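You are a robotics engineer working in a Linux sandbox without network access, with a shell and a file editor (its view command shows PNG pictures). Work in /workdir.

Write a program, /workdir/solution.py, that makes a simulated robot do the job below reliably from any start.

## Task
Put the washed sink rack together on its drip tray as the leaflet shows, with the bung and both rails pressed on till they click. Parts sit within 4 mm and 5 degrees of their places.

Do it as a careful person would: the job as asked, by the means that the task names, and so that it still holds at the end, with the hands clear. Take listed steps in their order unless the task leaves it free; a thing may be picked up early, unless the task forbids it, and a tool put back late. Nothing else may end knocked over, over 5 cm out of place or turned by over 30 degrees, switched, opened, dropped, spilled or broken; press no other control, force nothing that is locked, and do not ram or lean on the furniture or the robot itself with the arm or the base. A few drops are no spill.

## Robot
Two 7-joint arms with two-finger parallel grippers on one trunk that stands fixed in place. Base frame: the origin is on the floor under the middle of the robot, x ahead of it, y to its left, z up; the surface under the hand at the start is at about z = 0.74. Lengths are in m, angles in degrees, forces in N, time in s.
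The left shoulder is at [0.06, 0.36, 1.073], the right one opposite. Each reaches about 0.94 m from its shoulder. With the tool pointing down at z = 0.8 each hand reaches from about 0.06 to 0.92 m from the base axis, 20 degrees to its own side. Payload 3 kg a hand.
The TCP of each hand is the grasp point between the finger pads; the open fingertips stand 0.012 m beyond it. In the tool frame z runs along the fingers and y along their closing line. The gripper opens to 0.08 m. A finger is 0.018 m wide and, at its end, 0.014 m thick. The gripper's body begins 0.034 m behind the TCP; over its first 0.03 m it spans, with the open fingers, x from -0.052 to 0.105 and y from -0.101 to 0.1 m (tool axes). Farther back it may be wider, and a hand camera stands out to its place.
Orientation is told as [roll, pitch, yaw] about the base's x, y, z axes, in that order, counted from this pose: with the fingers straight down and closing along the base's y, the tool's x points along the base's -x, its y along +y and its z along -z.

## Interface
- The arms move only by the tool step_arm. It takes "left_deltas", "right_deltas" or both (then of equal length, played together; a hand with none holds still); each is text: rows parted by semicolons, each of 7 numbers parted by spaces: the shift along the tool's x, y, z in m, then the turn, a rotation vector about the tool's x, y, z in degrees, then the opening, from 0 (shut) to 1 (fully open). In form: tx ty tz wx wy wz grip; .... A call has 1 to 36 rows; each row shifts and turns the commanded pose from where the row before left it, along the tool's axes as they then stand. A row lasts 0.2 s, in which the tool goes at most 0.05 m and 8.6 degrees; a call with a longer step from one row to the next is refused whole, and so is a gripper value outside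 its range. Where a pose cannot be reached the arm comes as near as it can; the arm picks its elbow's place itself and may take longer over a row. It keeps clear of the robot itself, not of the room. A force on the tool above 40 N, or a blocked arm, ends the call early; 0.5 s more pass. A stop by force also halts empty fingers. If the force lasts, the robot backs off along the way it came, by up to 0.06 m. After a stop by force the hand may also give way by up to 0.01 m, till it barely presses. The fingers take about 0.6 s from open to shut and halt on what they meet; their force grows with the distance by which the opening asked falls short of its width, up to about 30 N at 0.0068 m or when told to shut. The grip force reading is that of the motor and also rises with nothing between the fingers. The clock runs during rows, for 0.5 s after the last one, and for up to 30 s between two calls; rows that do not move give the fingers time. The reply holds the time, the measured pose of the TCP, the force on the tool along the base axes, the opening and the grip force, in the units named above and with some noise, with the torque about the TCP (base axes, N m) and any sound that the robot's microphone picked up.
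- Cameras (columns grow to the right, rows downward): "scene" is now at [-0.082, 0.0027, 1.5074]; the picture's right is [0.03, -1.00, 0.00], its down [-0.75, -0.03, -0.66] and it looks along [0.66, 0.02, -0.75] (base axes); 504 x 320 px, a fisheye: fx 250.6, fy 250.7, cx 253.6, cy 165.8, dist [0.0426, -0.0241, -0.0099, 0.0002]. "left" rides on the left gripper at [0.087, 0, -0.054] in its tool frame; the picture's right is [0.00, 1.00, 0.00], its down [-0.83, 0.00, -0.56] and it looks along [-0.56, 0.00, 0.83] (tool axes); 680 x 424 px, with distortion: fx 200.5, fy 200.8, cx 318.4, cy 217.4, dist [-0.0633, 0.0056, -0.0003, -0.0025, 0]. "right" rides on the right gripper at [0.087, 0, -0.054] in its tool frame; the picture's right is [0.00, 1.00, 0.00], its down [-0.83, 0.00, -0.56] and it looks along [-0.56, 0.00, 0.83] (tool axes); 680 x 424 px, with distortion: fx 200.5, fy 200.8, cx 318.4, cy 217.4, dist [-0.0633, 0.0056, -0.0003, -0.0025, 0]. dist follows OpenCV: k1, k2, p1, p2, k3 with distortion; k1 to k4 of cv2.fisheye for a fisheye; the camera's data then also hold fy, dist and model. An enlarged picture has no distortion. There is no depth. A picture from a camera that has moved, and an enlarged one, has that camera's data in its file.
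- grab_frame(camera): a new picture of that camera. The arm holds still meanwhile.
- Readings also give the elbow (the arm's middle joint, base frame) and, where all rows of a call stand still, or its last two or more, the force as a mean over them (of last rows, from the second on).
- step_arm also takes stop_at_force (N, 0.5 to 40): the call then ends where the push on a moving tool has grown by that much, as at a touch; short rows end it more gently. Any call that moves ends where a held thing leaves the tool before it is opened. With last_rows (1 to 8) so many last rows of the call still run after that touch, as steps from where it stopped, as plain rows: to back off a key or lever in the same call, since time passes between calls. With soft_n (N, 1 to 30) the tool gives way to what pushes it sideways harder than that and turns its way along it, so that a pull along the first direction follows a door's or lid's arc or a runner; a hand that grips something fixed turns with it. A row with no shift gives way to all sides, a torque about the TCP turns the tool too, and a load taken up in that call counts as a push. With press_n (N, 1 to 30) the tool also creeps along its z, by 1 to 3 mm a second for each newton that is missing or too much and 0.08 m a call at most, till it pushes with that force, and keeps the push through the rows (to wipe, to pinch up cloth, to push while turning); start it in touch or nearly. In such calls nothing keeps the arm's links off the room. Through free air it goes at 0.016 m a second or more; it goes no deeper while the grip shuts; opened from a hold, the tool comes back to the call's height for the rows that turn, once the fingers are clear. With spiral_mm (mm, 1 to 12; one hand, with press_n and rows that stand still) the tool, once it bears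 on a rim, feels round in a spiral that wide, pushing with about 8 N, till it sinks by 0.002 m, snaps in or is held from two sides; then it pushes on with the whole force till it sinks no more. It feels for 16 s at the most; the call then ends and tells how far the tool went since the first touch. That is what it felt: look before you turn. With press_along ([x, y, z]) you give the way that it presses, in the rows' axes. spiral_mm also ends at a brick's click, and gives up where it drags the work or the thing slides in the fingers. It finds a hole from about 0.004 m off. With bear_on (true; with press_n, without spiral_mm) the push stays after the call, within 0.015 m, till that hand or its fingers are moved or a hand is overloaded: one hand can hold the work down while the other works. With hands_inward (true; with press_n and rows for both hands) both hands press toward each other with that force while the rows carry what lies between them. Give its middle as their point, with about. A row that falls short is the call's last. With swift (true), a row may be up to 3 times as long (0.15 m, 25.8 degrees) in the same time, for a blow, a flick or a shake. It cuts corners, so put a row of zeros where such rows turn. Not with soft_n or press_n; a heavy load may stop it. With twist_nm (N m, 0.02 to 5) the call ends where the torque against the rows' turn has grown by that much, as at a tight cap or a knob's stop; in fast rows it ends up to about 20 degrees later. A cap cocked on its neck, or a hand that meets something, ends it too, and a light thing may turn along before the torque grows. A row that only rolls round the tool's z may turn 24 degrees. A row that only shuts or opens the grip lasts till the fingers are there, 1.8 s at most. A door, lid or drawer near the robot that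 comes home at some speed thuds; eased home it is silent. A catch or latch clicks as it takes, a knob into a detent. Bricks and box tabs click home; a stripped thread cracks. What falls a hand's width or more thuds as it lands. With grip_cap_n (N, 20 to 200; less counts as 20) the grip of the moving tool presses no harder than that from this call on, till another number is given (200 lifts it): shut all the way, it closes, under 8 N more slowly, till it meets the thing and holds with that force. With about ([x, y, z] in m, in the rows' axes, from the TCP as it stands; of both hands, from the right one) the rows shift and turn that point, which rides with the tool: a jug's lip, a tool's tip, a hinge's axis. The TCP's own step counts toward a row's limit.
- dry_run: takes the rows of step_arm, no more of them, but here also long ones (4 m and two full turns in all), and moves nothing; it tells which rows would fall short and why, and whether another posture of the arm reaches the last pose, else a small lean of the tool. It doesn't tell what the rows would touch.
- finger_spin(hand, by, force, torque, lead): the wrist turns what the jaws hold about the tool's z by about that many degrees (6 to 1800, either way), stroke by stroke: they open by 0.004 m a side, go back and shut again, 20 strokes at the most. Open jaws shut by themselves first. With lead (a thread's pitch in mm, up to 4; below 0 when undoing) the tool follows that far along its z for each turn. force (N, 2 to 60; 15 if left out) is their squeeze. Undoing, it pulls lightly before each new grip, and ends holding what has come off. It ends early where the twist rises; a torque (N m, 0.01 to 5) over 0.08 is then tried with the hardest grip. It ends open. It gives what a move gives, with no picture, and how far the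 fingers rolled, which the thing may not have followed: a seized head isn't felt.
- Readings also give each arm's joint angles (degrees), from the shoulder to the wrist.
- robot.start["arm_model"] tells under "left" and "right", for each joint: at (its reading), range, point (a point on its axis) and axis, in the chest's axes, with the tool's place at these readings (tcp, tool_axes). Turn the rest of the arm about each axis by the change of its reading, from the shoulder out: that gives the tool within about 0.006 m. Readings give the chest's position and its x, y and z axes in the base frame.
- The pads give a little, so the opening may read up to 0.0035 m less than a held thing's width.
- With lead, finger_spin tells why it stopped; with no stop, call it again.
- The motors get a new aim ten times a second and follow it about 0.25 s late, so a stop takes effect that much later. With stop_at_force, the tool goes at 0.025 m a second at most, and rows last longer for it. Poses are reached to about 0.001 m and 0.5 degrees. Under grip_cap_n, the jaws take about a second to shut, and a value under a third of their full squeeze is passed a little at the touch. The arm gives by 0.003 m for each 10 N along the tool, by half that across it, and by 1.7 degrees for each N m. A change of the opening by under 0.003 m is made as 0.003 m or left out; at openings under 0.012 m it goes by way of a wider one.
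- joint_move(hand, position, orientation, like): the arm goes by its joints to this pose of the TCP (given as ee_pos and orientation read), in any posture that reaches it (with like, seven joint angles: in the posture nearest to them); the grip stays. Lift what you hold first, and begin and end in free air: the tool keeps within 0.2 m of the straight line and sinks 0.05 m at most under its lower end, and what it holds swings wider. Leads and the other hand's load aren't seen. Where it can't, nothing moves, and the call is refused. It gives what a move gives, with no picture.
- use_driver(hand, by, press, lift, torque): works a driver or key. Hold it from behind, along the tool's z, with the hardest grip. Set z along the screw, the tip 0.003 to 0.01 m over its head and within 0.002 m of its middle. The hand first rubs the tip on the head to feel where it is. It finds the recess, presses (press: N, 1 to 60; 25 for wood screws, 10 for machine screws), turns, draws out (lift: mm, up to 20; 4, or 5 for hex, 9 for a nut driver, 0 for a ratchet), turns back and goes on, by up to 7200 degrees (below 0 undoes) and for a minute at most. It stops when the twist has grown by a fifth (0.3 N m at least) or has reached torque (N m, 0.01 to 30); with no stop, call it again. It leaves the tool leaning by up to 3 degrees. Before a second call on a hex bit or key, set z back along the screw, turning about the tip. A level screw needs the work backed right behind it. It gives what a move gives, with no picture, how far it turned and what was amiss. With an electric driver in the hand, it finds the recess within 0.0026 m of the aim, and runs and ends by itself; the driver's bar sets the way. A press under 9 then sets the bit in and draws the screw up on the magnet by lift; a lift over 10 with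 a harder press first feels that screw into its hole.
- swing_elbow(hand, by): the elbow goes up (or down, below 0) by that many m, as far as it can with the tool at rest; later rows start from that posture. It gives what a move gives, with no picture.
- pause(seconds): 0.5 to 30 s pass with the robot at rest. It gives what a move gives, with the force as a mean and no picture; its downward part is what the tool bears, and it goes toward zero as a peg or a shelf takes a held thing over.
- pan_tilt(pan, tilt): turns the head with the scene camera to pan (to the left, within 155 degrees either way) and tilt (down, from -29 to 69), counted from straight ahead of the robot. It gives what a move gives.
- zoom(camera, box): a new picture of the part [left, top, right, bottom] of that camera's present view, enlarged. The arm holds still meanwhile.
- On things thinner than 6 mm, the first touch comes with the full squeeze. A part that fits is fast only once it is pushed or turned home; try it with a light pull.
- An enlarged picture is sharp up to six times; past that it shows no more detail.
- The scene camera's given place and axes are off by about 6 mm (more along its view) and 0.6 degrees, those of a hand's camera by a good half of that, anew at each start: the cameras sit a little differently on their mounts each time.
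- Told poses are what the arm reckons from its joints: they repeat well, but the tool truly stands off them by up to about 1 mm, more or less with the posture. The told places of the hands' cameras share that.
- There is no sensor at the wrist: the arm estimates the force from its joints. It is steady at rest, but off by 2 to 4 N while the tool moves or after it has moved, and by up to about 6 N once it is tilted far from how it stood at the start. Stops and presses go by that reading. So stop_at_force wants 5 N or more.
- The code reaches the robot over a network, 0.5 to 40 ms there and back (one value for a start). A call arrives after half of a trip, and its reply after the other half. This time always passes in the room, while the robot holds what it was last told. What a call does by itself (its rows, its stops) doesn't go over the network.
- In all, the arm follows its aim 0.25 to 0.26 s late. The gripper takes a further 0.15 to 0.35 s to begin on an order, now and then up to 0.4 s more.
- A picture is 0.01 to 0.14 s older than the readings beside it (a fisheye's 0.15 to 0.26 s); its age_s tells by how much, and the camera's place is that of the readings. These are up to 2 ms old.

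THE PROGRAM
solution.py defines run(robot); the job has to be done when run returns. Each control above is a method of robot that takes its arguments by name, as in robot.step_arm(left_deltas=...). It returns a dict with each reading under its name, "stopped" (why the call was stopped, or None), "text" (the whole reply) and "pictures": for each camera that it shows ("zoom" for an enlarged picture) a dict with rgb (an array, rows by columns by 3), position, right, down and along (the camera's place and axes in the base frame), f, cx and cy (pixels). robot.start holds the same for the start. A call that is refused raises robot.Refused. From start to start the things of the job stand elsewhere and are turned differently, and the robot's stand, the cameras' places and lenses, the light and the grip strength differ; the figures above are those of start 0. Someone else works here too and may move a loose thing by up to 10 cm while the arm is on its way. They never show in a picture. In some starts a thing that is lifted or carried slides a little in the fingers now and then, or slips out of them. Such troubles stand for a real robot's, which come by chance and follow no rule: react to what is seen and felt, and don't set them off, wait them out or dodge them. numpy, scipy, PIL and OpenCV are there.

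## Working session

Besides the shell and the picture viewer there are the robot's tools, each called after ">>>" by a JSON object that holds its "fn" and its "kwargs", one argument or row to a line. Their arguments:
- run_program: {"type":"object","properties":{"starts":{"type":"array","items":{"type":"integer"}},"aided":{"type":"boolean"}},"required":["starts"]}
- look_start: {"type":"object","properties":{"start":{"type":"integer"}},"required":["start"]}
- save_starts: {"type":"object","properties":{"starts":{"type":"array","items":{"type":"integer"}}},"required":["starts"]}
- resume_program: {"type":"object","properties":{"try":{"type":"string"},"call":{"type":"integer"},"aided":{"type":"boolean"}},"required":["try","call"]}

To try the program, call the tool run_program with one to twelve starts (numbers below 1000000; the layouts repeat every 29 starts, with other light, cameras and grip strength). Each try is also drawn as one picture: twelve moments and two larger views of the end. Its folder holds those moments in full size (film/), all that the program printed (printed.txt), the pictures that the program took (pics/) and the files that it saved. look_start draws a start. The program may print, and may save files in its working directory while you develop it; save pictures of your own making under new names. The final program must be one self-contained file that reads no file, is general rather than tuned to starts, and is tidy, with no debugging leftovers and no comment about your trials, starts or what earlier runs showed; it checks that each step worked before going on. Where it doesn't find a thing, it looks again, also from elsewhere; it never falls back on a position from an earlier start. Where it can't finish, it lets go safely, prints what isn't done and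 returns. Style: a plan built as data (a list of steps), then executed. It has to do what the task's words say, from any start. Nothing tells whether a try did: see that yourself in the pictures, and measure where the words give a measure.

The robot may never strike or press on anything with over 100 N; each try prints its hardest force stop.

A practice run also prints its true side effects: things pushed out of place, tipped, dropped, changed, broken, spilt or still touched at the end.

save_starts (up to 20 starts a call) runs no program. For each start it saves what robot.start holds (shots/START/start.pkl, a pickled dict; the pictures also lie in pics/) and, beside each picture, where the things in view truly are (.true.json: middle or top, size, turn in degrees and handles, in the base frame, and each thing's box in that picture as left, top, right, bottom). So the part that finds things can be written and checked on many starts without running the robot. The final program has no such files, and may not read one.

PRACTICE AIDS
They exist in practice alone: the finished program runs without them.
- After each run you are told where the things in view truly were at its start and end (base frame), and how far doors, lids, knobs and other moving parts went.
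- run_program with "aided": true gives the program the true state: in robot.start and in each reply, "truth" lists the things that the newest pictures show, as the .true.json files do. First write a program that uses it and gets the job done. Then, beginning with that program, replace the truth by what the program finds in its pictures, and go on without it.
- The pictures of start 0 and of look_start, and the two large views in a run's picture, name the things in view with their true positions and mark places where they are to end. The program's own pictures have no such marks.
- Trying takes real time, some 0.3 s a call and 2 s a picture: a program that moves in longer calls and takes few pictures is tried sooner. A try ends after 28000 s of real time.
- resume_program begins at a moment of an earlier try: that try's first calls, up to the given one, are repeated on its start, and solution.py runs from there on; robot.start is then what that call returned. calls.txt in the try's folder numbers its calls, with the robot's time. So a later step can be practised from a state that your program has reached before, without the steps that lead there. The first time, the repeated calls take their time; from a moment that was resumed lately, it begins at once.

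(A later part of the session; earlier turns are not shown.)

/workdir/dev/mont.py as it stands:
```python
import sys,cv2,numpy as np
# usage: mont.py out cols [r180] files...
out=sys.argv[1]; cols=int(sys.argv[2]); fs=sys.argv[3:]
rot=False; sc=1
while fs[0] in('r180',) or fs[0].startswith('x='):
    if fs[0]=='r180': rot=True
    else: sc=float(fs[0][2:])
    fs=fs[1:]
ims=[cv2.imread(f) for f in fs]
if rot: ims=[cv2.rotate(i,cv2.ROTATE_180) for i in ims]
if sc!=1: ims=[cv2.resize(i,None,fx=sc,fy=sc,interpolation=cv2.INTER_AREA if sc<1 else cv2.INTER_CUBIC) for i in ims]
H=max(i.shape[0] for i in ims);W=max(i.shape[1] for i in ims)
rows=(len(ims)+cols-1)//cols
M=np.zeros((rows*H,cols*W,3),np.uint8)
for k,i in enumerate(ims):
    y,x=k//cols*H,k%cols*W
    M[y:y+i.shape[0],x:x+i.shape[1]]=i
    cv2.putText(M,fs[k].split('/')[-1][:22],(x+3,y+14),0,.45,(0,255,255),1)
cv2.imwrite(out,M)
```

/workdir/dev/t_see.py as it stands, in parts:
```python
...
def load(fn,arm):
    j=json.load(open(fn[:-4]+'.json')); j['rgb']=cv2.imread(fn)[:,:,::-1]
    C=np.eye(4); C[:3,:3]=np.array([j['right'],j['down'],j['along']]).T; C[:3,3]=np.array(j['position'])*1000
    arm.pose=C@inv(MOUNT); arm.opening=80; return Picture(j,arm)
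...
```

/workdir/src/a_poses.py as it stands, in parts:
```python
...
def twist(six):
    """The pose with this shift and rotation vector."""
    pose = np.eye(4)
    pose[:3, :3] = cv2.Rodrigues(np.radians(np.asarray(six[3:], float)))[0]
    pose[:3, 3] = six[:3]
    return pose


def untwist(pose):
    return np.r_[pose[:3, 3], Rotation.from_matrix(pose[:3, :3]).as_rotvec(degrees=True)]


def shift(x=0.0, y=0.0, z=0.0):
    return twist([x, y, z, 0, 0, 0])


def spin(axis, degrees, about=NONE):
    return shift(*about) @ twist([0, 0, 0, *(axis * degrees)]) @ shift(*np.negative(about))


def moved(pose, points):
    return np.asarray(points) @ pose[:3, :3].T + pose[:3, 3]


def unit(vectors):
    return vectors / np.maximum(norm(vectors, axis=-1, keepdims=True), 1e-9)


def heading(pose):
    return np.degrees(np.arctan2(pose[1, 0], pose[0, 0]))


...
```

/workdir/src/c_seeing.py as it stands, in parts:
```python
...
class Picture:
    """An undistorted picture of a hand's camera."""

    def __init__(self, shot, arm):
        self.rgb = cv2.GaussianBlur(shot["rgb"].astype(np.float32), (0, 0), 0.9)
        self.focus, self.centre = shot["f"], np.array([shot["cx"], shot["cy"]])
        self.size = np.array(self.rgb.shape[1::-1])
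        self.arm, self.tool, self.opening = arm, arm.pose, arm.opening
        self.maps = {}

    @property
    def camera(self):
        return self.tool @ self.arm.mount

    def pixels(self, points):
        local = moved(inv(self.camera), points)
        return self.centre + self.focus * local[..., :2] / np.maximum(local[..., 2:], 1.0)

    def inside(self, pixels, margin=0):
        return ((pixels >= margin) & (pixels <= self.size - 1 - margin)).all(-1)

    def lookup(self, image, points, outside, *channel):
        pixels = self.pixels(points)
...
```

View /tmp/m.png

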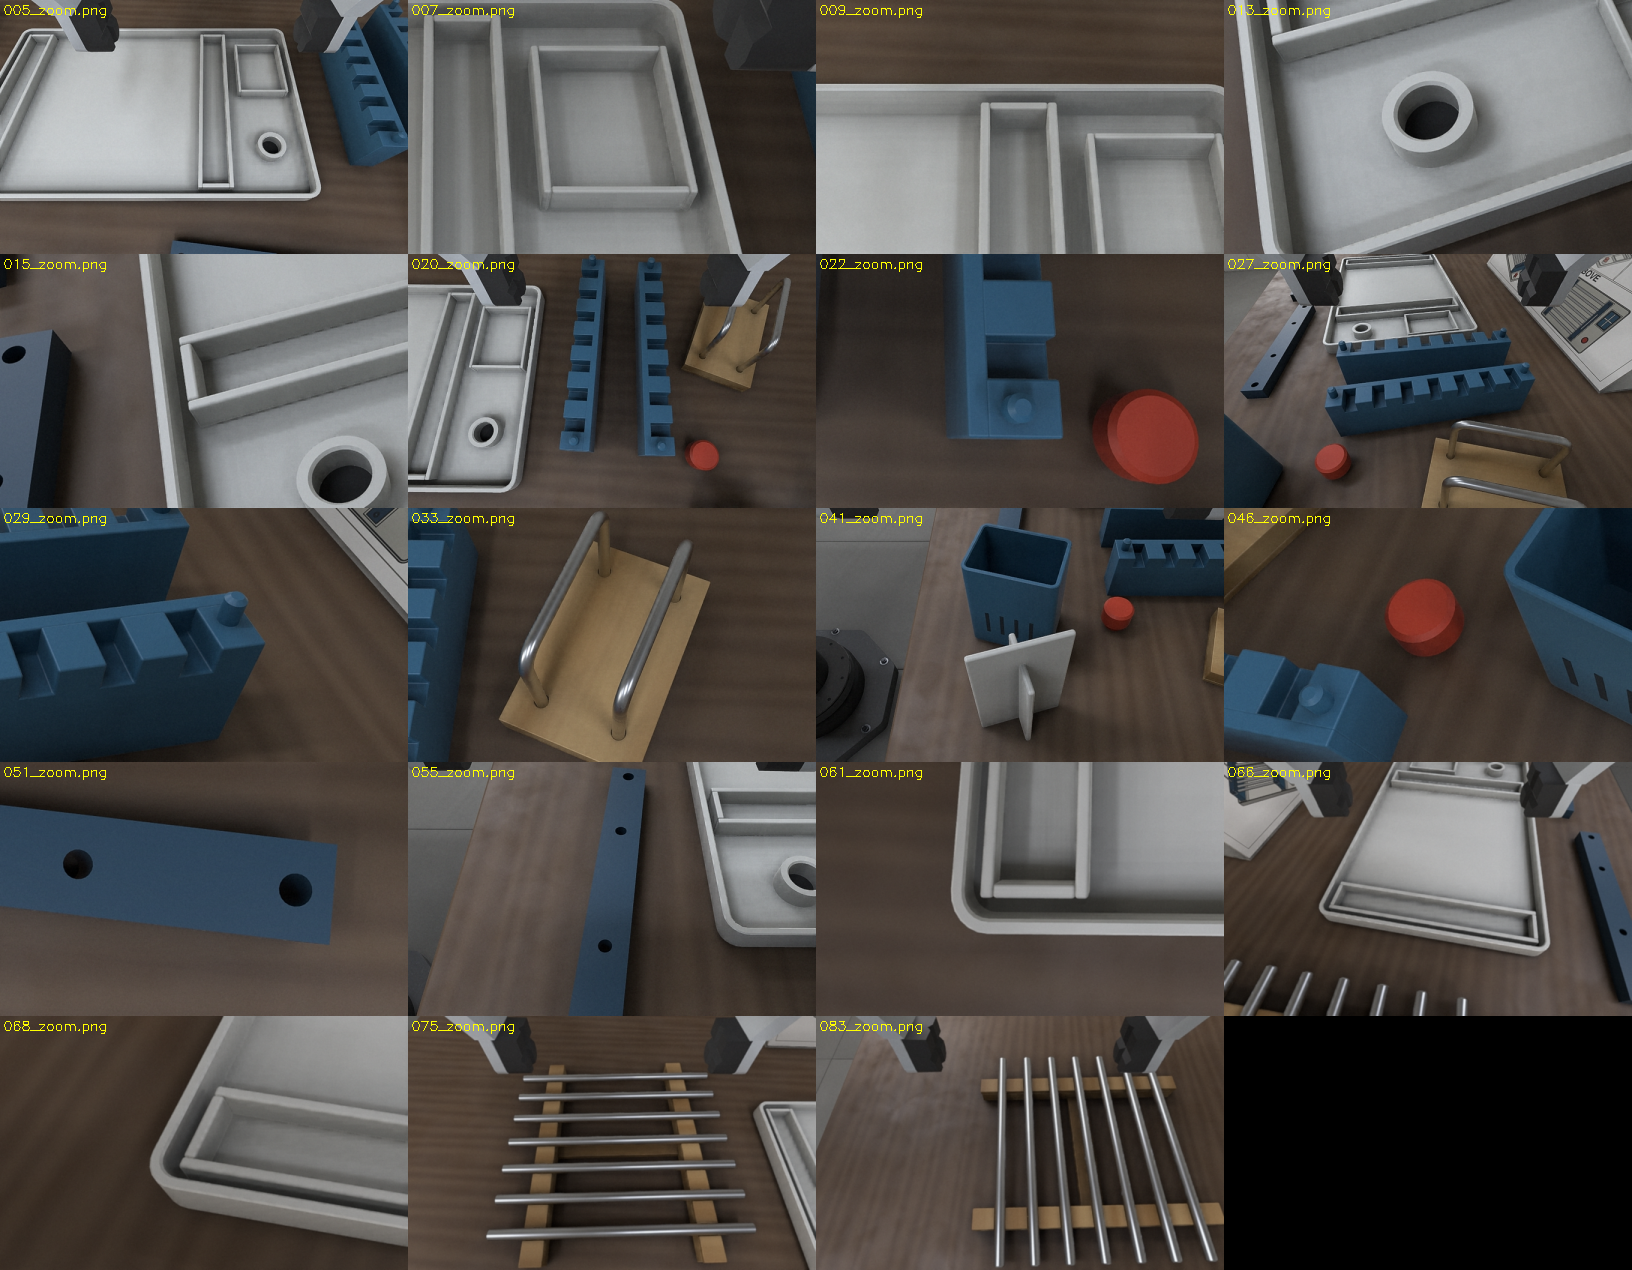

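```bash
cd /workdir; ls runs/003_start0/pics runs/004_start0/pics | grep png; python3 dev/mont.py /tmp/m.png 4 x=0.5 $(ls runs/003_start0/pics/*zoom.png runs/004_start0/pics/*zoom.png | head -24)
```

```text
000_left.png
000_right.png
000_scene.png
001_zoom.png
002_zoom.png
003_zoom.png
004_zoom.png
005_zoom.png
000_left.png
000_right.png
000_scene.png
003_zoom.png
004_zoom.png
005_zoom.png
008_zoom.png
009_zoom.png
010_zoom.png
011_zoom.png
012_zoom.png
013_zoom.png
014_zoom.png
015_zoom.png
016_zoom.png
017_zoom.png
```

View /tmp/m.png

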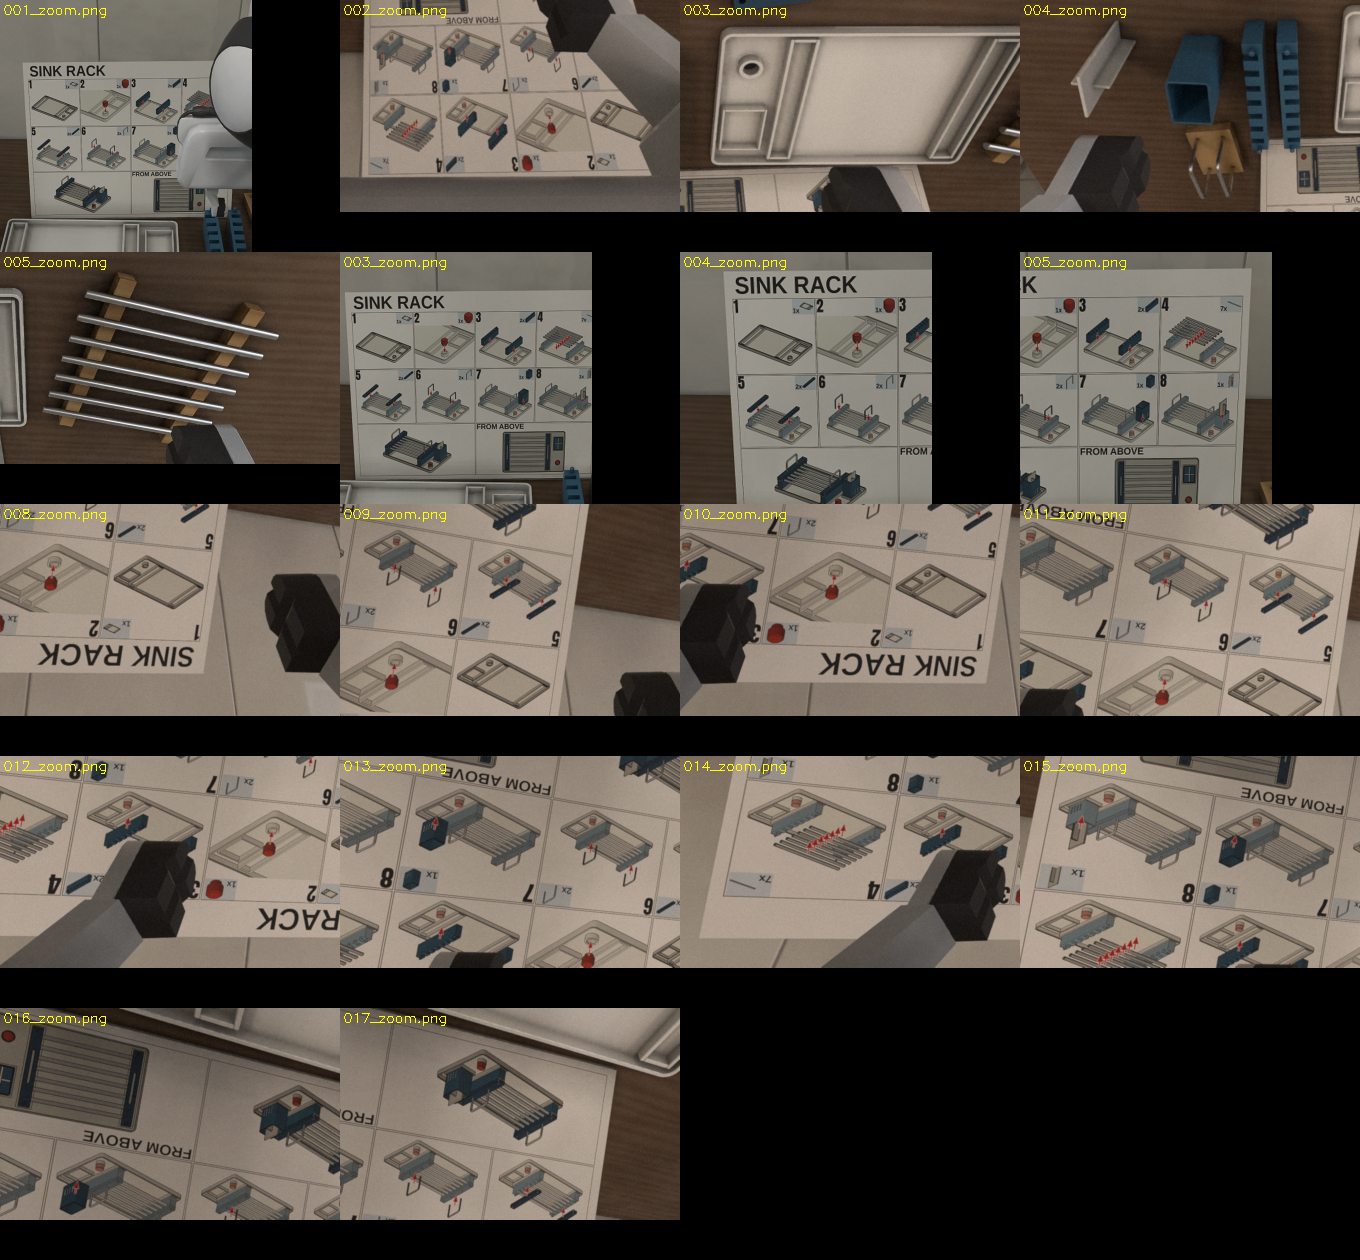

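```bash
cd /workdir; cat runs/009_start8/solution.py | tail -30; head -c 2500 runs/009_start8/printed.txt; echo; head -8 runs/007_start8/calls.txt | cut -c1-200; python3 - <<'E'
import pickle
for s in range(20):
    d=pickle.load(open(f'/workdir/shots/{s}/start.pkl','rb'))
    print(s,d['left_ee_pos'],d['left_orientation'],d['right_ee_pos'],d['right_orientation'])
print([k for k in d]); print({k:v for k,v in d['pictures']['left'].items() if k!='rgb'})
E
```

```text
        p,R=s.pose(h)
        c=p+R@np.array([.087,0,-.054])
        A=R@np.array([[0,1,0],[-.8266,0,-.5629],[-.5629,0,.8266]]).T
        q=A.T@(np.array(P)-c); x=q[:2]/q[2]; r2=x@x
        x=x*(1-.0633*r2+.0056*r2*r2)
        u,v=318.4+200.5*x[0],217.4+200.8*x[1]
        w,hh=340/mag,212/mag
        u=np.clip(u,w,680-w);v=np.clip(v,hh,424-hh)
        r=s.r.zoom(camera=h,box=[int(u-w),int(v-hh),int(u+w),int(v+hh)])
        return r['pictures']['zoom']
    def view(s,h,P,d,roll=0,pitch=0,yaw=0,mags=(2,),off=(0,0)):
        R=ori(roll,pitch,yaw)
        al=R@np.array([-.5629,0,.8266])
        c=np.array(P)-al*d
        p=c-R@np.array([.087,0,-.054])
        s.go(h,p,R)
        for m in mags: s.zoom_at(h,P,m)
def run(robot):
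    b=Bot(robot); np.set_printoptions(precision=2,suppress=True)
    def raw(h,rows,**kw):
        return b.upd(robot.step_arm(**{h+'_deltas':';'.join(' '.join('%.6f'%v for v in r) for r in rows)},**kw))
    h='left'
    b.go('right',[0.55,-0.35,1.05],ori())
    b.go(h,[.775,.25,.86],ori(0,0,0))
    for name,k,f in (('yaw',5,lambda:-b.last['left_orientation'][2]),('pitch',4,lambda:b.last['left_orientation'][1]),('y',1,lambda:(b.last['left_ee_pos'][1]-.25)*1000)):
      for seq in ([.1]*12+[-.1]*14,[.37]*8+[-.37]*8,[2,-2,2.1,-2,2.1,-2,2.1,-2,2.1,-2,2.1,-2,-.5]):
        c=0;out=[]; z=f()
        for d in seq:
            r=[0]*6+[1]; r[k]=d*(.002 if k==1 else 1); raw(h,[r]); c+=d*(2 if k==1 else 1); out.append('%.2f:%.1f'%(c,f()-z))
        print(name,' '.join(out))
go right [ 0.55 -0.35  1.05] -> [0.5501, -0.3505, 1.0502] [0.2, 0.0, 0.0] [0.1, 1.3, -2.8] 0.0799 None [] 1.5
go left [0.78 0.25 0.86] -> [0.7748, 0.2513, 0.8609] [0.0, -0.1, -0.1] [0.1, 0.4, 0.2] 0.0799 None [] 4.4
yaw 0.10:0.0 0.20:0.0 0.30:0.0 0.40:0.0 0.50:0.5 0.60:0.5 0.70:0.5 0.80:0.5 0.90:0.5 1.00:1.0 1.10:1.0 1.20:1.0 1.10:1.0 1.00:1.0 0.90:1.0 0.80:0.6 0.70:0.5 0.60:0.5 0.50:0.5 0.40:0.5 0.30:0.0 0.20:0.0 0.10:0.0 0.00:0.0 -0.10:0.0 -0.20:-0.6
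yaw 0.37:0.6 0.74:1.1 1.11:1.1 1.48:1.6 1.85:2.1 2.22:2.6 2.59:2.6 2.96:3.1 2.59:3.1 2.22:2.6 1.85:2.1 1.48:1.6 1.11:1.6 0.74:1.1 0.37:0.6 -0.00:0.1
yaw 2.00:2.3 0.00:0.4 2.10:2.2 0.10:0.4 2.20:2.4 0.20:0.5 2.30:2.4 0.30:0.5 2.40:2.4 0.40:0.6 2.50:2.6 0.50:0.9 0.00:0.4
pitch 0.10:0.0 0.20:0.0 0.30:0.5 0.40:0.5 0.50:0.5 0.60:0.5 0.70:0.5 0.80:0.9 0.90:1.0 1.00:1.0 1.10:1.0 1.20:1.0 1.10:1.0 1.00:1.0 0.90:1.0 0.80:1.0 0.70:1.0 0.60:1.0 0.50:0.5 0.40:0.5 0.30:0.5 0.20:0.5 0.10:0.5 0.00:-0.1 -0.10:0.0 -0.20:0.0
pitch 0.37:0.0 0.74:0.5 1.11:1.0 1.48:1.5 1.85:1.5 2.22:2.1 2.59:2.6 2.96:2.5 2.59:2.5 2.22:2.0 1.85:2.1 1.48:1.6 1.11:1.0 0.74:0.5 0.37:0.5 -0.00:0.0
pitch 2.00:2.0 0.00:0.2 2.10:1.8 0.10:0.0 2.20:1.9 0.20:0.4 2.30:1.9 0.30:0.4 2.40:2.1 0.40:0.5 2.50:2.4 0.50:0.6 0.00:0.0
y 0.20:0.0 0.40:0.1 0.60:0.0 0.80:1.0 1.00:0.9 1.20:0.9 1.40:0.9 1.60:0.9 1.80:1.9 2.00:1.9 2.20:1.9 2.40:1.9 2.20:1.9 2.00:1.9 1.80:1.9 1.60:1.9 1.40:0.8 1.20:0.9 1.00:0.9 0.80:0.9 0.60:0.9 0.40:0.9 0.20:-0.1 0.00:0.0 -0.20:-0.1 -0.40:-0.1
y 0.74:0.1 1.48:0.8 2.22:1.8 2.96:1.8 3.70:2.9 4.44:4.0 5.18:3.9 5.92:4.9 5.18:4.8 4.44:3.7 3.70:2.7 2.96:2.8 2.22:1.8 1.48:0.7 0.74:0.7 -0.00:-0.6
y 4.00:4.5 0.00:-0.1 4.20:4.1 0.20:0.3 4.40:4.7 0.40:0.4 4.60:4.6 0.60:0.5 4.80:4.8 0.80:1.1 5.00:4.6 1.00:1.4 0.00:0.3

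1 1.4 s step_arm
2 4.4 s step_arm
3 5.4 s pause
4 5.5 s zoom
5 5.5 s zoom
6 5.5 s zoom
7 5.5 s zoom
8 5.6 s zoom
0 [0.5408, 0.2942, 1.0675] [0.0, 0.0, 0.0] [0.5026, -0.1387, 1.0767] [0.0, 0.0, 0.0]
1 [0.5307, 0.3103, 1.0345] [0.0, 0.0, -0.1] [0.5396, -0.1946, 0.9777] [0.0, 0.0, 0.0]
2 [0.4334, 0.7519, 0.9785] [0.0, 0.0, 0.0] [0.4911, -0.1547, 1.0649] [0.0, -0.1, -0.1]
3 [0.6163, 0.2314, 1.0508] [0.0, 0.0, 0.0] [0.4708, -0.7122, 0.9781] [-0.2, -0.1, 0.0]
4 [0.4687, 0.2663, 1.0739] [0.0, 0.0, -0.1] [0.5768, -0.252, 1.0351] [0.0, 0.1, -0.1]
5 [0.6326, 0.2812, 1.0393] [0.0, 0.0, 0.0] [0.5517, -0.1552, 1.08] [0.0, 0.0, 0.0]
6 [0.4384, 0.747, 1.0056] [0.1, 0.0, 0.0] [0.5643, -0.2245, 1.0641] [0.2, 0.0, -0.3]
7 [0.4881, 0.2893, 1.0552] [0.0, -0.1, -0.1] [0.6389, -0.165, 1.0582] [0.1, 0.0, 0.0]
8 [0.5702, 0.3405, 1.0432] [0.0, -0.1, -0.1] [0.488, -0.1691, 1.0722] [0.1, 0.0, -0.1]
9 [0.5296, 0.2293, 1.0614] [0.0, 0.1, -0.1] [0.5798, -0.2171, 1.0713] [0.0, 0.0, -0.1]
10 [0.5879, 0.235, 1.0073] [0.0, -0.2, 0.0] [0.3813, -0.6302, 0.9985] [0.0, 0.0, 0.0]
11 [0.6268, 0.2445, 1.061] [0.0, 0.0, 0.0] [0.5303, -0.1586, 1.0349] [0.0, 0.0, 0.0]
12 [0.4537, 0.2598, 1.0544] [-0.2, 0.0, 0.1] [0.5909, -0.1472, 1.0365] [0.0, 0.0, 0.0]
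13 [0.5989, 0.3289, 1.0333] [0.0, 0.0, 0.0] [0.5352, -0.242, 1.01] [0.0, 0.1, 0.0]
14 [0.5122, 0.2311, 1.069] [0.0, -0.1, 0.1] [0.5152, -0.2314, 1.0366] [-0.1, -0.1, 0.0]
15 [0.5271, 0.2636, 1.0587] [0.0, 0.0, 0.0] [0.5974, -0.1854, 0.9994] [0.0, 0.0, 0.0]
16 [0.6042, 0.3056, 1.0429] [0.0, 0.0, 0.0] [0.6262, -0.1985, 1.0699] [0.0, 0.0, 0.0]
17 [0.4698, 0.2631, 0.977] [0.0, 0.0, 0.0] [0.5389, -0.1874, 1.0701] [0.0, 0.0, 0.0]
18 [0.632, 0.2693, 1.0162] [0.1, 0.0, -0.1] [0.6197, -0.1594, 1.006] [0.0, 0.0, -0.1]
19 [0.5536, 0.2834, 1.0395] [0.0, 0.0, 0.3] [0.5399, -0.1616, 1.0662] [0.1, 0.1, -0.3]
['stopped', 'text', 't', 'left_ee_pos', 'left_orientation', 'left_force', 'left_moment', 'left_opening', 'left_grip_force', 'left_joint angles', 'left_elbow', 'right_ee_pos', 'right_orientation', 'right_force', 'right_moment', 'right_opening', 'right_grip_force', 'right_joint angles', 'right_elbow', 'chest position', 'chest axes', 'head pan, tilt', 'pictures', 'arm_model']
{'position': array([0.466 , 0.2821, 1.0921]), 'right': array([-4.4e-03,  1.0e+00, -4.0e-04]), 'down': array([0.8274, 0.0038, 0.5616]), 'along': array([ 0.5616,  0.0022, -0.8274]), 'f': 200.5, 'cx': 318.4, 'cy': 217.4, 'fy': 200.8, 'dist': array([-0.0633,  0.0056, -0.0003, -0.0025,  0.    ]), 'model': 'radial', 'age_s': 0.067}
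```

```bash
cd /workdir; cat > src/d_arms.py <<'E'

# ----------------------------------------------------------------------------- arms

class Trouble(Exception):
    """Something went wrong that another try may mend."""


def tool_pose(place, yaw, lean=NONE):
    """Fingers down and turned by `yaw`, then leant by a rotation vector."""
    return twist([*place, *lean]) @ spin(Z, yaw) @ DOWN


def camera_pose(shot):
    pose = np.eye(4)
    pose[:3] = np.array([shot["right"], shot["down"], shot["along"], np.multiply(shot["position"], 1000)]).T
    return twist(untwist(pose))


class Arm:
    """One arm, with its gripper and camera."""

    def __init__(self, robot, side):
        self.robot, self.side, self.sign = robot, side, 1 if side == "left" else -1
        self.shoulder = np.array([60, 360 * self.sign, 1073])
        self.read(robot.start)
        self.aim, self.grip = self.pose, self.opening
        self.lens = robot.start["pictures"][side]
        self.told_mount = inv(self.pose) @ camera_pose(self.lens)
        self.mount, self.zoom, self.table_colour = self.told_mount, 1.0, None

    def read(self, reply):
        reading = {key.partition("_")[2]: value for key, value in reply.items() if key.startswith(self.side)}
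        self.pose = shift(*np.multiply(reading["ee_pos"], 1000))
        self.pose[:3, :3] = Rotation.from_euler("xyz", reading["orientation"], degrees=True).as_matrix()
        self.pose = self.pose @ DOWN
        self.opening = reading["opening"] * 1000
        self.force = np.array(reading.get("mean force", reading["force"]))

    def posture(self, pose):
        """The pose's place, yaw and lean; the yaw is counted as the wrist can reach it."""
        lean = unit(np.cross(-Z, pose[:3, 2])) * np.degrees(np.arccos(np.clip(-pose[2, 2], -1, 1)))
        yaw = heading(twist([0, 0, 0, *-lean]) @ pose @ DOWN)
        middle = self.easy_yaw(pose)
        return np.r_[pose[:3, 3], middle + (yaw - middle + 180) % 360 - 180, lean]

    def easy_yaw(self, pose):
        way = pose[:3, 3] - self.shoulder
        return np.degrees(np.arctan2(way[1], way[0])) - 45 * self.sign

    def reach_to_spare(self, pose):
        """How much farther the arm could stretch, or the wrist turn."""
        way = pose[:3, 3] - 207 * pose[:3, 2] - self.shoulder
        along = way @ pose[:3, 2]
        stretch = np.hypot(along, norm(way - along * pose[:3, 2]) - 88)
        return min(717 - stretch, 150 - abs(self.posture(pose)[3] - self.easy_yaw(pose)))

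    def line(self, start, end, pace=30.0):
        """Poses from `start` to `end`, at most `pace` apart, that begin and end gently."""
        a, b = self.posture(start), self.posture(end)
        count = max(norm((b - a)[:3]) / pace, norm((b - a)[3:]) / min(7.0, pace / 2), 1e-3)
        steps = np.ones(int(np.ceil(count)))
        if len(steps) > 1:
            steps = np.r_[0.3, steps, 0.3]
        postures = a + np.outer(np.cumsum(steps) / steps.sum(), b - a)
        return [tool_pose(row[:3], row[3], row[4:]) for row in postures]

    def follow(self, poses, **options):
        """Steps through the poses; gives the last reply."""
        for first in range(0, len(poses), 36):
            rows = []
            for pose in poses[first:first + 36]:
                step = untwist(inv(self.aim) @ pose)
                rows.append(" ".join(f"{value:.6f}" for value in (*step[:3] / 1000, *step[3:], self.grip / 80)))
                self.aim = pose
            reply = self.robot.step_arm(**{self.side + "_deltas": ";".join(rows)}, **options)
            self.read(reply)
            if reply["stopped"]:
                self.aim = self.pose
                break
        return reply

    def go(self, *targets, pace=30.0):
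        """Moves through free air, by way of all the targets."""
        for _ in range(3):
            poses = [self.aim]
            for target in targets:
                poses += self.line(poses[-1], target, pace)
            reply = self.follow(poses[1:])
            if reply["stopped"]:
                raise Trouble(f"the {self.side} arm was stopped: {reply['stopped']}")
            miss = untwist(inv(self.pose) @ self.aim)
            if norm(miss[:3]) < 2.0 and norm(miss[3:]) < 1.2:
                return
            self.aim, targets = self.pose, targets[-1:]
        raise Trouble(f"the {self.side} arm does not get where it should")

    def set_grip(self, opening):
        self.grip = float(np.clip(opening, 0, 80))
        self.follow([self.aim] * 3)

    def look(self, points=None):
        """An enlarged picture that shows these points, or else a wide one."""
        box = [110, 20, 530, 300]
        if points is not None:
            local = moved(inv(self.pose @ self.mount), points)
            flat = np.clip(local[:, :2] / np.maximum(local[:, 2:], 5), -1.3, 1.3)
            square = (flat ** 2).sum(1, keepdims=True)
            flat *= 1 + self.lens["dist"][0] * square + self.lens["dist"][1] * square ** 2
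            pixels = np.clip(flat * self.lens["f"] + (self.lens["cx"], self.lens["cy"]), 0, (680, 424))
            half = np.clip(np.ptp(pixels, axis=0) / 2 + 12, 57, (260, 211))
            middle = np.clip((pixels.min(0) + pixels.max(0)) / 2, half, (680, 424) - half)
            box = [int(value) for value in (*middle - half, *middle + half)]
        shot = self.robot.zoom(camera=self.side, box=box)["pictures"]["zoom"]
        return Picture(shot, self)

    def view(self, target, distance, yaw, slant):
        """The tool's pose from which the camera looks at `target`, `slant` off the vertical."""
        own_slant = np.degrees(np.arccos(self.mount[2, 2]))
        pose = spin(Z, yaw) @ spin(Y, own_slant - slant) @ DOWN
        return shift(*np.subtract(target, moved(pose @ self.mount, distance * Z))) @ pose
E
python3 - <<'E'
import re
p='/workdir/src/c_seeing.py'; s=open(p).read()
s=s.replace('''        self.focus, self.centre = shot["f"], np.array([shot["cx"], shot["cy"]])
''','''        self.told_focus, self.centre = shot["f"], np.array([shot["cx"], shot["cy"]])
''').replace('''        self.arm, self.tool, self.opening = arm, arm.pose, arm.opening
''','''        self.arm, self.opening = arm, arm.opening
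        self.tool = camera_pose(shot) @ inv(arm.told_mount)
''').replace('''    def pixels(self, points):''','''    @property
    def focus(self):
        return self.told_focus * self.arm.zoom

    def pixels(self, points):''')
open(p,'w').write(s)
E
cat > dev/build.py <<'E'
import sys,glob
# usage: build.py [extra dev files...]
parts=[open(f).read() for f in sorted(glob.glob('/workdir/src/*.py'))]+[open(f).read() for f in sys.argv[1:]]
open('/workdir/solution.py','w').write(''.join(parts))
E
cat > dev/x_survey.py <<'E'

VIEWS={'right':[((775,60,740),300,25,25),((760,-10,740),270,85,30),((740,-220,740),330,0,22),((720,-240,740),300,70,28),((760,-240,740),300,-65,28),((700,30,740),300,-35,25)],
 'left':[((775,130,740),300,-25,25),((760,190,740),270,-85,30),((760,450,740),330,0,22),((730,440,740),300,-70,28),((700,150,740),300,45,25)]}
def run(robot):
    np.set_printoptions(precision=2,suppress=True)
    arms={s:Arm(robot,s) for s in('left','right')}
    park=lambda a:a.go(tool_pose((480,470*a.sign,1020),0),pace=45)
    park(arms['left'])
    for s in('right','left'):
        a=arms[s]
        for v in VIEWS[s]:
            p=a.view(*v); a.go(p,pace=45); pic=a.look()
            print(s,p[:3,3].round(),round(a.reach_to_spare(p)),pic.size,untwist(inv(a.pose)@pic.tool),untwist(inv(a.aim)@a.pose))
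        park(a)
E
python3 dev/build.py dev/x_survey.py; python3 -c "import solution"
```

```text
(no output)
```

>>> {"fn": "run_program", "kwargs": {
  "starts": [3]
}}

```text
start 3: the program crashed; ended at 9 s after 4 calls; force stops 0; side effects: none; picture: runs/010_start3/film.png
truly, at the start (base frame, m): rack end middle [0.763, -0.118, 0.77], turned -80.0 degrees; rack end middle [0.773, -0.19, 0.77], turned 93.0 degrees; rack rod middle [0.686, 0.433, 0.759], turned 174.0 degrees; rack rod middle [0.718, 0.429, 0.759], turned 174.0 degrees; rack rod middle [0.75, 0.426, 0.759], turned 174.0 degrees; rack rod middle [0.782, 0.423, 0.759], turned 174.0 degrees; rack rod middle [0.814, 0.419, 0.759], turned 174.0 degrees; rack rod middle [0.845, 0.416, 0.759], turned 174.0 degrees; rack rod middle [0.877, 0.413, 0.759], turned 174.0 degrees; plate hoop middle [0.93, -0.276, 0.778], turned -90.0 degrees; plate hoop middle [0.931, -0.316, 0.778], turned -90.0 degrees; chopstick holder middle [0.822, -0.263, 0.785], turned -96.0 degrees; cross divider middle [0.645, -0.33, 0.792], turned -94.0 degrees; drain bung middle [0.548, -0.169, 0.752], turned -116.0 degrees; clamp rail middle [0.586, 0.214, 0.747], turned 2.0 degrees; clamp rail middle [0.607, -0.002, 0.747], turned -15.0 degrees
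truly, at the end (base frame, m): rack end middle [0.763, -0.118, 0.77], turned -80.0 degrees; rack end middle [0.773, -0.19, 0.77], turned 93.0 degrees; rack rod middle [0.686, 0.433, 0.759], turned 174.0 degrees; rack rod middle [0.718, 0.429, 0.759], turned 174.0 degrees; rack rod middle [0.75, 0.426, 0.759], turned 174.0 degrees; rack rod middle [0.782, 0.423, 0.759], turned 174.0 degrees; rack rod middle [0.814, 0.419, 0.759], turned 174.0 degrees; rack rod middle [0.845, 0.416, 0.759], turned 174.0 degrees; rack rod middle [0.877, 0.413, 0.759], turned 174.0 degrees; plate hoop middle [0.93, -0.276, 0.778], turned -90.0 degrees; plate hoop middle [0.931, -0.316, 0.778], turned -90.0 degrees; chopstick holder middle [0.822, -0.263, 0.785], turned -96.0 degrees; cross divider middle [0.645, -0.33, 0.792], turned -94.0 degrees; drain bung middle [0.548, -0.169, 0.752], turned -116.0 degrees; clamp rail middle [0.586, 0.214, 0.747], turned 2.0 degrees; clamp rail middle [0.607, -0.002, 0.747], turned -15.0 degrees
Traceback (most recent call last):
  File "solution.py", line 716, in run
    p=a.view(*v); a.go(p,pace=45); pic=a.look()
                  ~~~~^^^^^^^^^^^
  File "solution.py", line 679, in go
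    raise Trouble(f"the {self.side} arm does not get where it should")
<run_path>.Trouble: the right arm does not get where it should
```

```bash
cd /workdir; cat runs/010_start3/calls.txt; cat > /tmp/t.py <<'E'
import pickle,sys
sys.path.insert(0,'/workdir')
from solution import *
np.set_printoptions(precision=2,suppress=True)
class R: start=pickle.load(open('/workdir/shots/3/start.pkl','rb'))
arms={s:Arm(R,s) for s in('left','right')}
for s,a in arms.items():
    print(a.told_mount)
    for v in VIEWS[s]:
        p=a.view(*v); print(s,a.posture(p),a.reach_to_spare(p))
E
python3 /tmp/t.py
```

```text
1 2.4 s step_arm
2 7.4 s step_arm
3 8.1 s step_arm
4 8.8 s step_arm
[[  0.    -0.83  -0.56  86.  ]
 [  1.     0.     0.     0.9 ]
 [  0.    -0.56   0.83 -52.5 ]
 [  0.     0.     0.     1.  ]]
left [729.   150.44 946.27 -25.     3.9    8.37  -0.  ] 63.42523638469652
left [754.46 242.83 915.12 -85.     4.22   0.37  -0.  ] 94.66414681660092
left [709.3  449.09 976.44   0.     0.    12.24  -0.  ] 91.69671525276942
left [708.26 497.06 943.35 -70.     5.86   2.13  -0.  ] 113.0619287319353
left [665.06 113.77 946.27  45.    -6.53   6.53   0.  ] 37.855861821333875
[[  0.    -0.83  -0.56  87.01]
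 [  1.     0.     0.    -0.49]
 [ -0.    -0.56   0.83 -54.15]
 [  0.     0.     0.     1.  ]]
right [729.97  39.35 944.55  25.    -3.88   8.33   0.  ] -14.503031117959722
right [755.12 -61.95 913.47  85.    -4.17   0.36   0.  ] 39.51393452233174
right [ 689.99 -219.7   974.67    0.      0.     12.19   -0.  ] 92.44499577391383
right [ 699.12 -296.44  941.67   70.     -5.81    2.12    0.  ] 130.67939595209793
right [ 734.86 -185.33  941.67  -65.      5.61    2.61   -0.  ] 25.488531027417352
right [659.6   58.68 944.55 -35.     5.27   7.52  -0.  ] 35.075069763932845
```

```bash
cd /workdir; python3 - <<'E'
p='dev/x_survey.py'; s=open(p).read()
s=s.replace("((775,60,740),300,25,25)","((750,50,740),300,25,32)").replace("((760,-240,740),300,-65,28)","((740,-250,740),300,-60,28)")
open(p,'w').write(s)
E
python3 dev/build.py dev/x_survey.py; python3 /tmp/t.py | grep right
```

```text
right [682.71  18.97 936.98  25.    -0.92   1.98   0.  ] 63.9000065181167
right [755.12 -61.95 913.47  85.    -4.17   0.36   0.  ] 39.51393452233174
right [ 689.99 -219.7   974.67    0.      0.     12.19   -0.  ] 92.44499577391383
right [ 699.12 -296.44  941.67   70.     -5.81    2.12    0.  ] 130.67939595209793
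right [ 710.19 -197.73  941.67  -60.      5.36    3.09   -0.  ] 30.986346889890598
right [659.6   58.68 944.55 -35.     5.27   7.52  -0.  ] 35.075069763932845
```

>>> {"fn": "run_program", "kwargs": {
  "starts": [3]
}}

```text
start 3: the program ran to its end; ended at 47 s after 25 calls; force stops 0; side effects: none; picture: runs/011_start3/film.png
truly, at the start (base frame, m): rack end middle [0.763, -0.118, 0.77], turned -80.0 degrees; rack end middle [0.773, -0.19, 0.77], turned 93.0 degrees; rack rod middle [0.686, 0.433, 0.759], turned 174.0 degrees; rack rod middle [0.718, 0.429, 0.759], turned 174.0 degrees; rack rod middle [0.75, 0.426, 0.759], turned 174.0 degrees; rack rod middle [0.782, 0.423, 0.759], turned 174.0 degrees; rack rod middle [0.814, 0.419, 0.759], turned 174.0 degrees; rack rod middle [0.845, 0.416, 0.759], turned 174.0 degrees; rack rod middle [0.877, 0.413, 0.759], turned 174.0 degrees; plate hoop middle [0.93, -0.276, 0.778], turned -90.0 degrees; plate hoop middle [0.931, -0.316, 0.778], turned -90.0 degrees; chopstick holder middle [0.822, -0.263, 0.785], turned -96.0 degrees; cross divider middle [0.645, -0.33, 0.792], turned -94.0 degrees; drain bung middle [0.548, -0.169, 0.752], turned -116.0 degrees; clamp rail middle [0.586, 0.214, 0.747], turned 2.0 degrees; clamp rail middle [0.607, -0.002, 0.747], turned -15.0 degrees
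truly, at the end (base frame, m): rack end middle [0.763, -0.118, 0.77], turned -80.0 degrees; rack end middle [0.773, -0.19, 0.77], turned 93.0 degrees; rack rod middle [0.686, 0.433, 0.759], turned 174.0 degrees; rack rod middle [0.718, 0.429, 0.759], turned 174.0 degrees; rack rod middle [0.75, 0.426, 0.759], turned 174.0 degrees; rack rod middle [0.782, 0.423, 0.759], turned 174.0 degrees; rack rod middle [0.814, 0.419, 0.759], turned 174.0 degrees; rack rod middle [0.845, 0.416, 0.759], turned 174.0 degrees; rack rod middle [0.877, 0.413, 0.759], turned 174.0 degrees; plate hoop middle [0.93, -0.276, 0.778], turned -90.0 degrees; plate hoop middle [0.931, -0.316, 0.778], turned -90.0 degrees; chopstick holder middle [0.822, -0.263, 0.785], turned -96.0 degrees; cross divider middle [0.645, -0.33, 0.792], turned -94.0 degrees; drain bung middle [0.548, -0.169, 0.752], turned -116.0 degrees; clamp rail middle [0.586, 0.214, 0.747], turned 2.0 degrees; clamp rail middle [0.607, -0.002, 0.747], turned -15.0 degrees
right [683.  19. 937.] 64 [680 423] [-0.16  0.29 -0.11 -0.01  0.    0.01] [-0.3  -0.01 -0.53  0.1   0.11  0.1 ]
right [755. -62. 913.] 40 [680 423] [-0.08  0.74 -0.49  0.05 -0.04 -0.01] [ 0.56  0.17  0.11  0.    0.01 -0.  ]
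right [ 690. -220.  975.] 92 [680 423] [ 0.12  0.12  0.45  0.08 -0.06  0.07] [-0.15  0.4  -0.77 -0.08 -0.09 -0.1 ]
right [ 699. -296.  942.] 131 [680 423] [ 0.09  0.71  0.33  0.06  0.02 -0.04] [ 0.69 -0.21 -0.56 -0.3  -0.09 -0.  ]
right [ 710. -198.  942.] 31 [680 423] [-0.81  0.34 -0.19  0.08 -0.09 -0.03] [ 0.52 -0.09 -0.88 -0.22  0.01  0.2 ]
right [660.  59. 945.] 35 [680 423] [-0.44 -0.2   0.11  0.09 -0.09 -0.05] [ 0.01  0.08 -0.46 -0.    0.11  0.  ]
left [729. 150. 946.] 63 [680 423] [ 0.11  0.59 -0.23  0.02  0.04  0.03] [ 0.53 -0.56  0.66 -0.    0.06  0.  ]
left [754. 243. 915.] 95 [680 423] [ 1.79  0.06  0.01 -0.05 -0.02 -0.05] [-0.49  0.1   0.58 -0.22  0.06  0.3 ]
left [709. 449. 976.] 92 [680 423] [-0.43  0.07  0.03 -0.   -0.01 -0.04] [-0.02 -0.09 -0.38  0.1  -0.24  0.  ]
left [708. 497. 943.] 113 [680 423] [1.38 0.28 0.29 0.01 0.01 0.  ] [-0.43  0.32  0.31  0.09  0.06  0.1 ]
left [665. 114. 946.] 38 [680 423] [-0.84 -0.44 -0.18  0.01  0.09 -0.03] [ 0.34 -0.71  0.23  0.   -0.14 -0.  ]
```

```bash
cd /workdir; python3 dev/mont.py /tmp/m.png 3 r180 x=0.8 runs/011_start3/pics/*zoom.png
```

```text
(no output)
```

View /tmp/m.png

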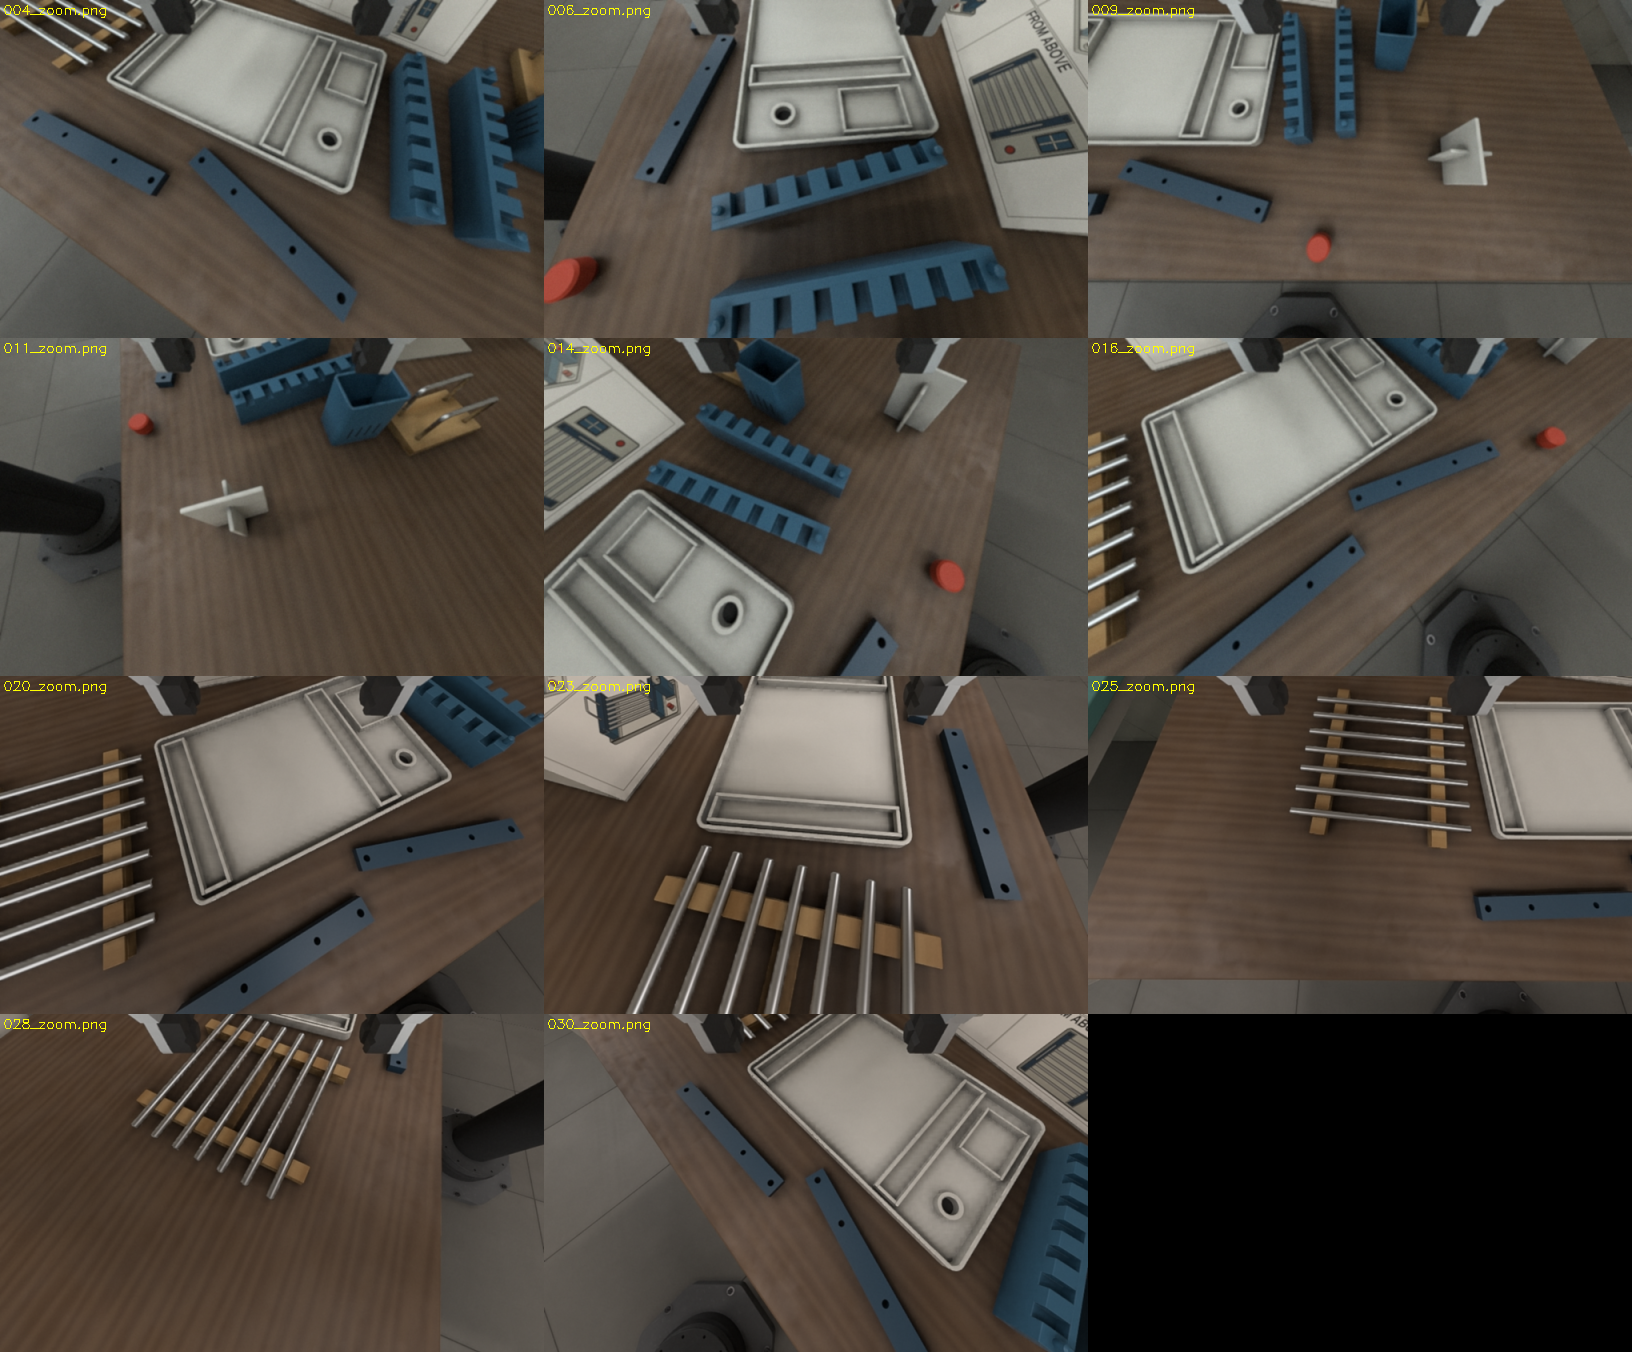

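```bash
cd /workdir; python3 - <<'E'
p='src/d_arms.py'; s=open(p).read()
a=s.index('    def view(')
s=s[:a]+'''    def view(self, target, distance, yaw, lean=0.0):
        """The tool's pose, leaning forward by `lean`, that has `target` amid a wide picture."""
        pose = spin(Z, yaw) @ spin(Y, -lean) @ DOWN
        middle = self.mount[:3, 3] + distance * unit(Z - 0.33 * X)
        return shift(*np.subtract(target, moved(pose, middle))) @ pose
'''
s=s.replace('''            half = np.clip(np.ptp(pixels, axis=0) / 2 + 12, 57, (260, 211))
''','''            half = np.clip(((np.ptp(pixels, axis=0) + 20) / (680, 424)).max(), 1 / 6, 0.75) * np.array([340, 212])
''').replace("box = [110, 20, 530, 300]","box = [95, 20, 545, 300]")
s=s.replace("reply = self.follow(poses[1:])","reply = self.follow(poses[1:] + poses[-1:] * 2)")
s=s.replace('''        self.told_mount = inv(self.pose) @ camera_pose(self.lens)
        self.mount, self.zoom, self.table_colour = self.told_mount, 1.0, None
''','''        self.mount = self.told_mount = inv(self.pose) @ camera_pose(self.lens)
        self.zoom, self.table_colour = 1.0, None
''')
open(p,'w').write(s)
p='src/c_seeing.py'; s=open(p).read()
s=s.replace('''        self.tool = camera_pose(shot) @ inv(arm.told_mount)
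''','''        self.tool = camera_pose(shot) @ inv(arm.told_mount)
        self.tool[:3, 3] = arm.pose[:3, 3]
''')
open(p,'w').write(s)
E
cat > dev/x_survey.py <<'E'

import pickle
VIEWS={'right':[((730,70,740),290,25,10),((760,20,740),270,85,12),((740,-240,740),330,0,0),((760,-290,740),300,75,0),((760,-220,740),300,-60,0),((700,50,740),300,-35,6)],
 'left':[((760,130,740),290,-25,8),((770,200,740),280,-85,5),((760,450,740),330,0,0),((700,140,740),300,45,6)]}
def run(robot):
    np.set_printoptions(precision=1,suppress=True)
    arms={s:Arm(robot,s) for s in('left','right')}
    park=lambda a:a.go(tool_pose((480,470*a.sign,1020),0),pace=45)
    park(arms['left']); log=[]; creep=[]
    for s in('right','left'):
        a=arms[s]
        for v in VIEWS[s]:
            p=a.view(*v); a.go(p,pace=45); p0=a.pose; pic=a.look(); a.read(robot.pause(seconds=.5))
            creep.append(norm((a.pose-p0)[:3,3])); log.append((s,p0,a.pose))
        park(a)
    print(np.array(creep))
    pickle.dump(log,open('log.pkl','wb'))
E
python3 dev/build.py dev/x_survey.py; python3 /tmp/t.py | grep -E "right|left"
```

```text
left [727.13 144.34 960.04 -25.    -3.38  -7.25   0.  ] 112.08539277549174
left [767.33 220.18 952.43 -85.    -4.98  -0.44   0.  ] 83.23367289367923
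left [ 742.59  449.1  1000.88    0.      0.     -0.      0.  ] 101.65991334202681
left [677.82 116.55 970.28  45.     4.24  -4.24   0.  ] 38.493543836562594
right [691.52  52.59 957.21  25.     4.23  -9.06   0.  ] 80.70734461900008
right [756.05 -19.51 938.33  85.    11.95  -1.05   0.  ] 48.390041546651105
right [ 723.59 -239.51  999.23    0.      0.     -0.      0.  ] 94.70885241997108
right [ 757.71 -296.64  970.74   75.      0.     -0.      0.  ] 95.52587836197267
right [ 756.92 -213.69  970.74  -60.     -0.     -0.      0.  ] 33.143358785700144
right [674.81  68.23 968.74 -35.    -3.44  -4.91   0.  ] 35.141947523417144
```

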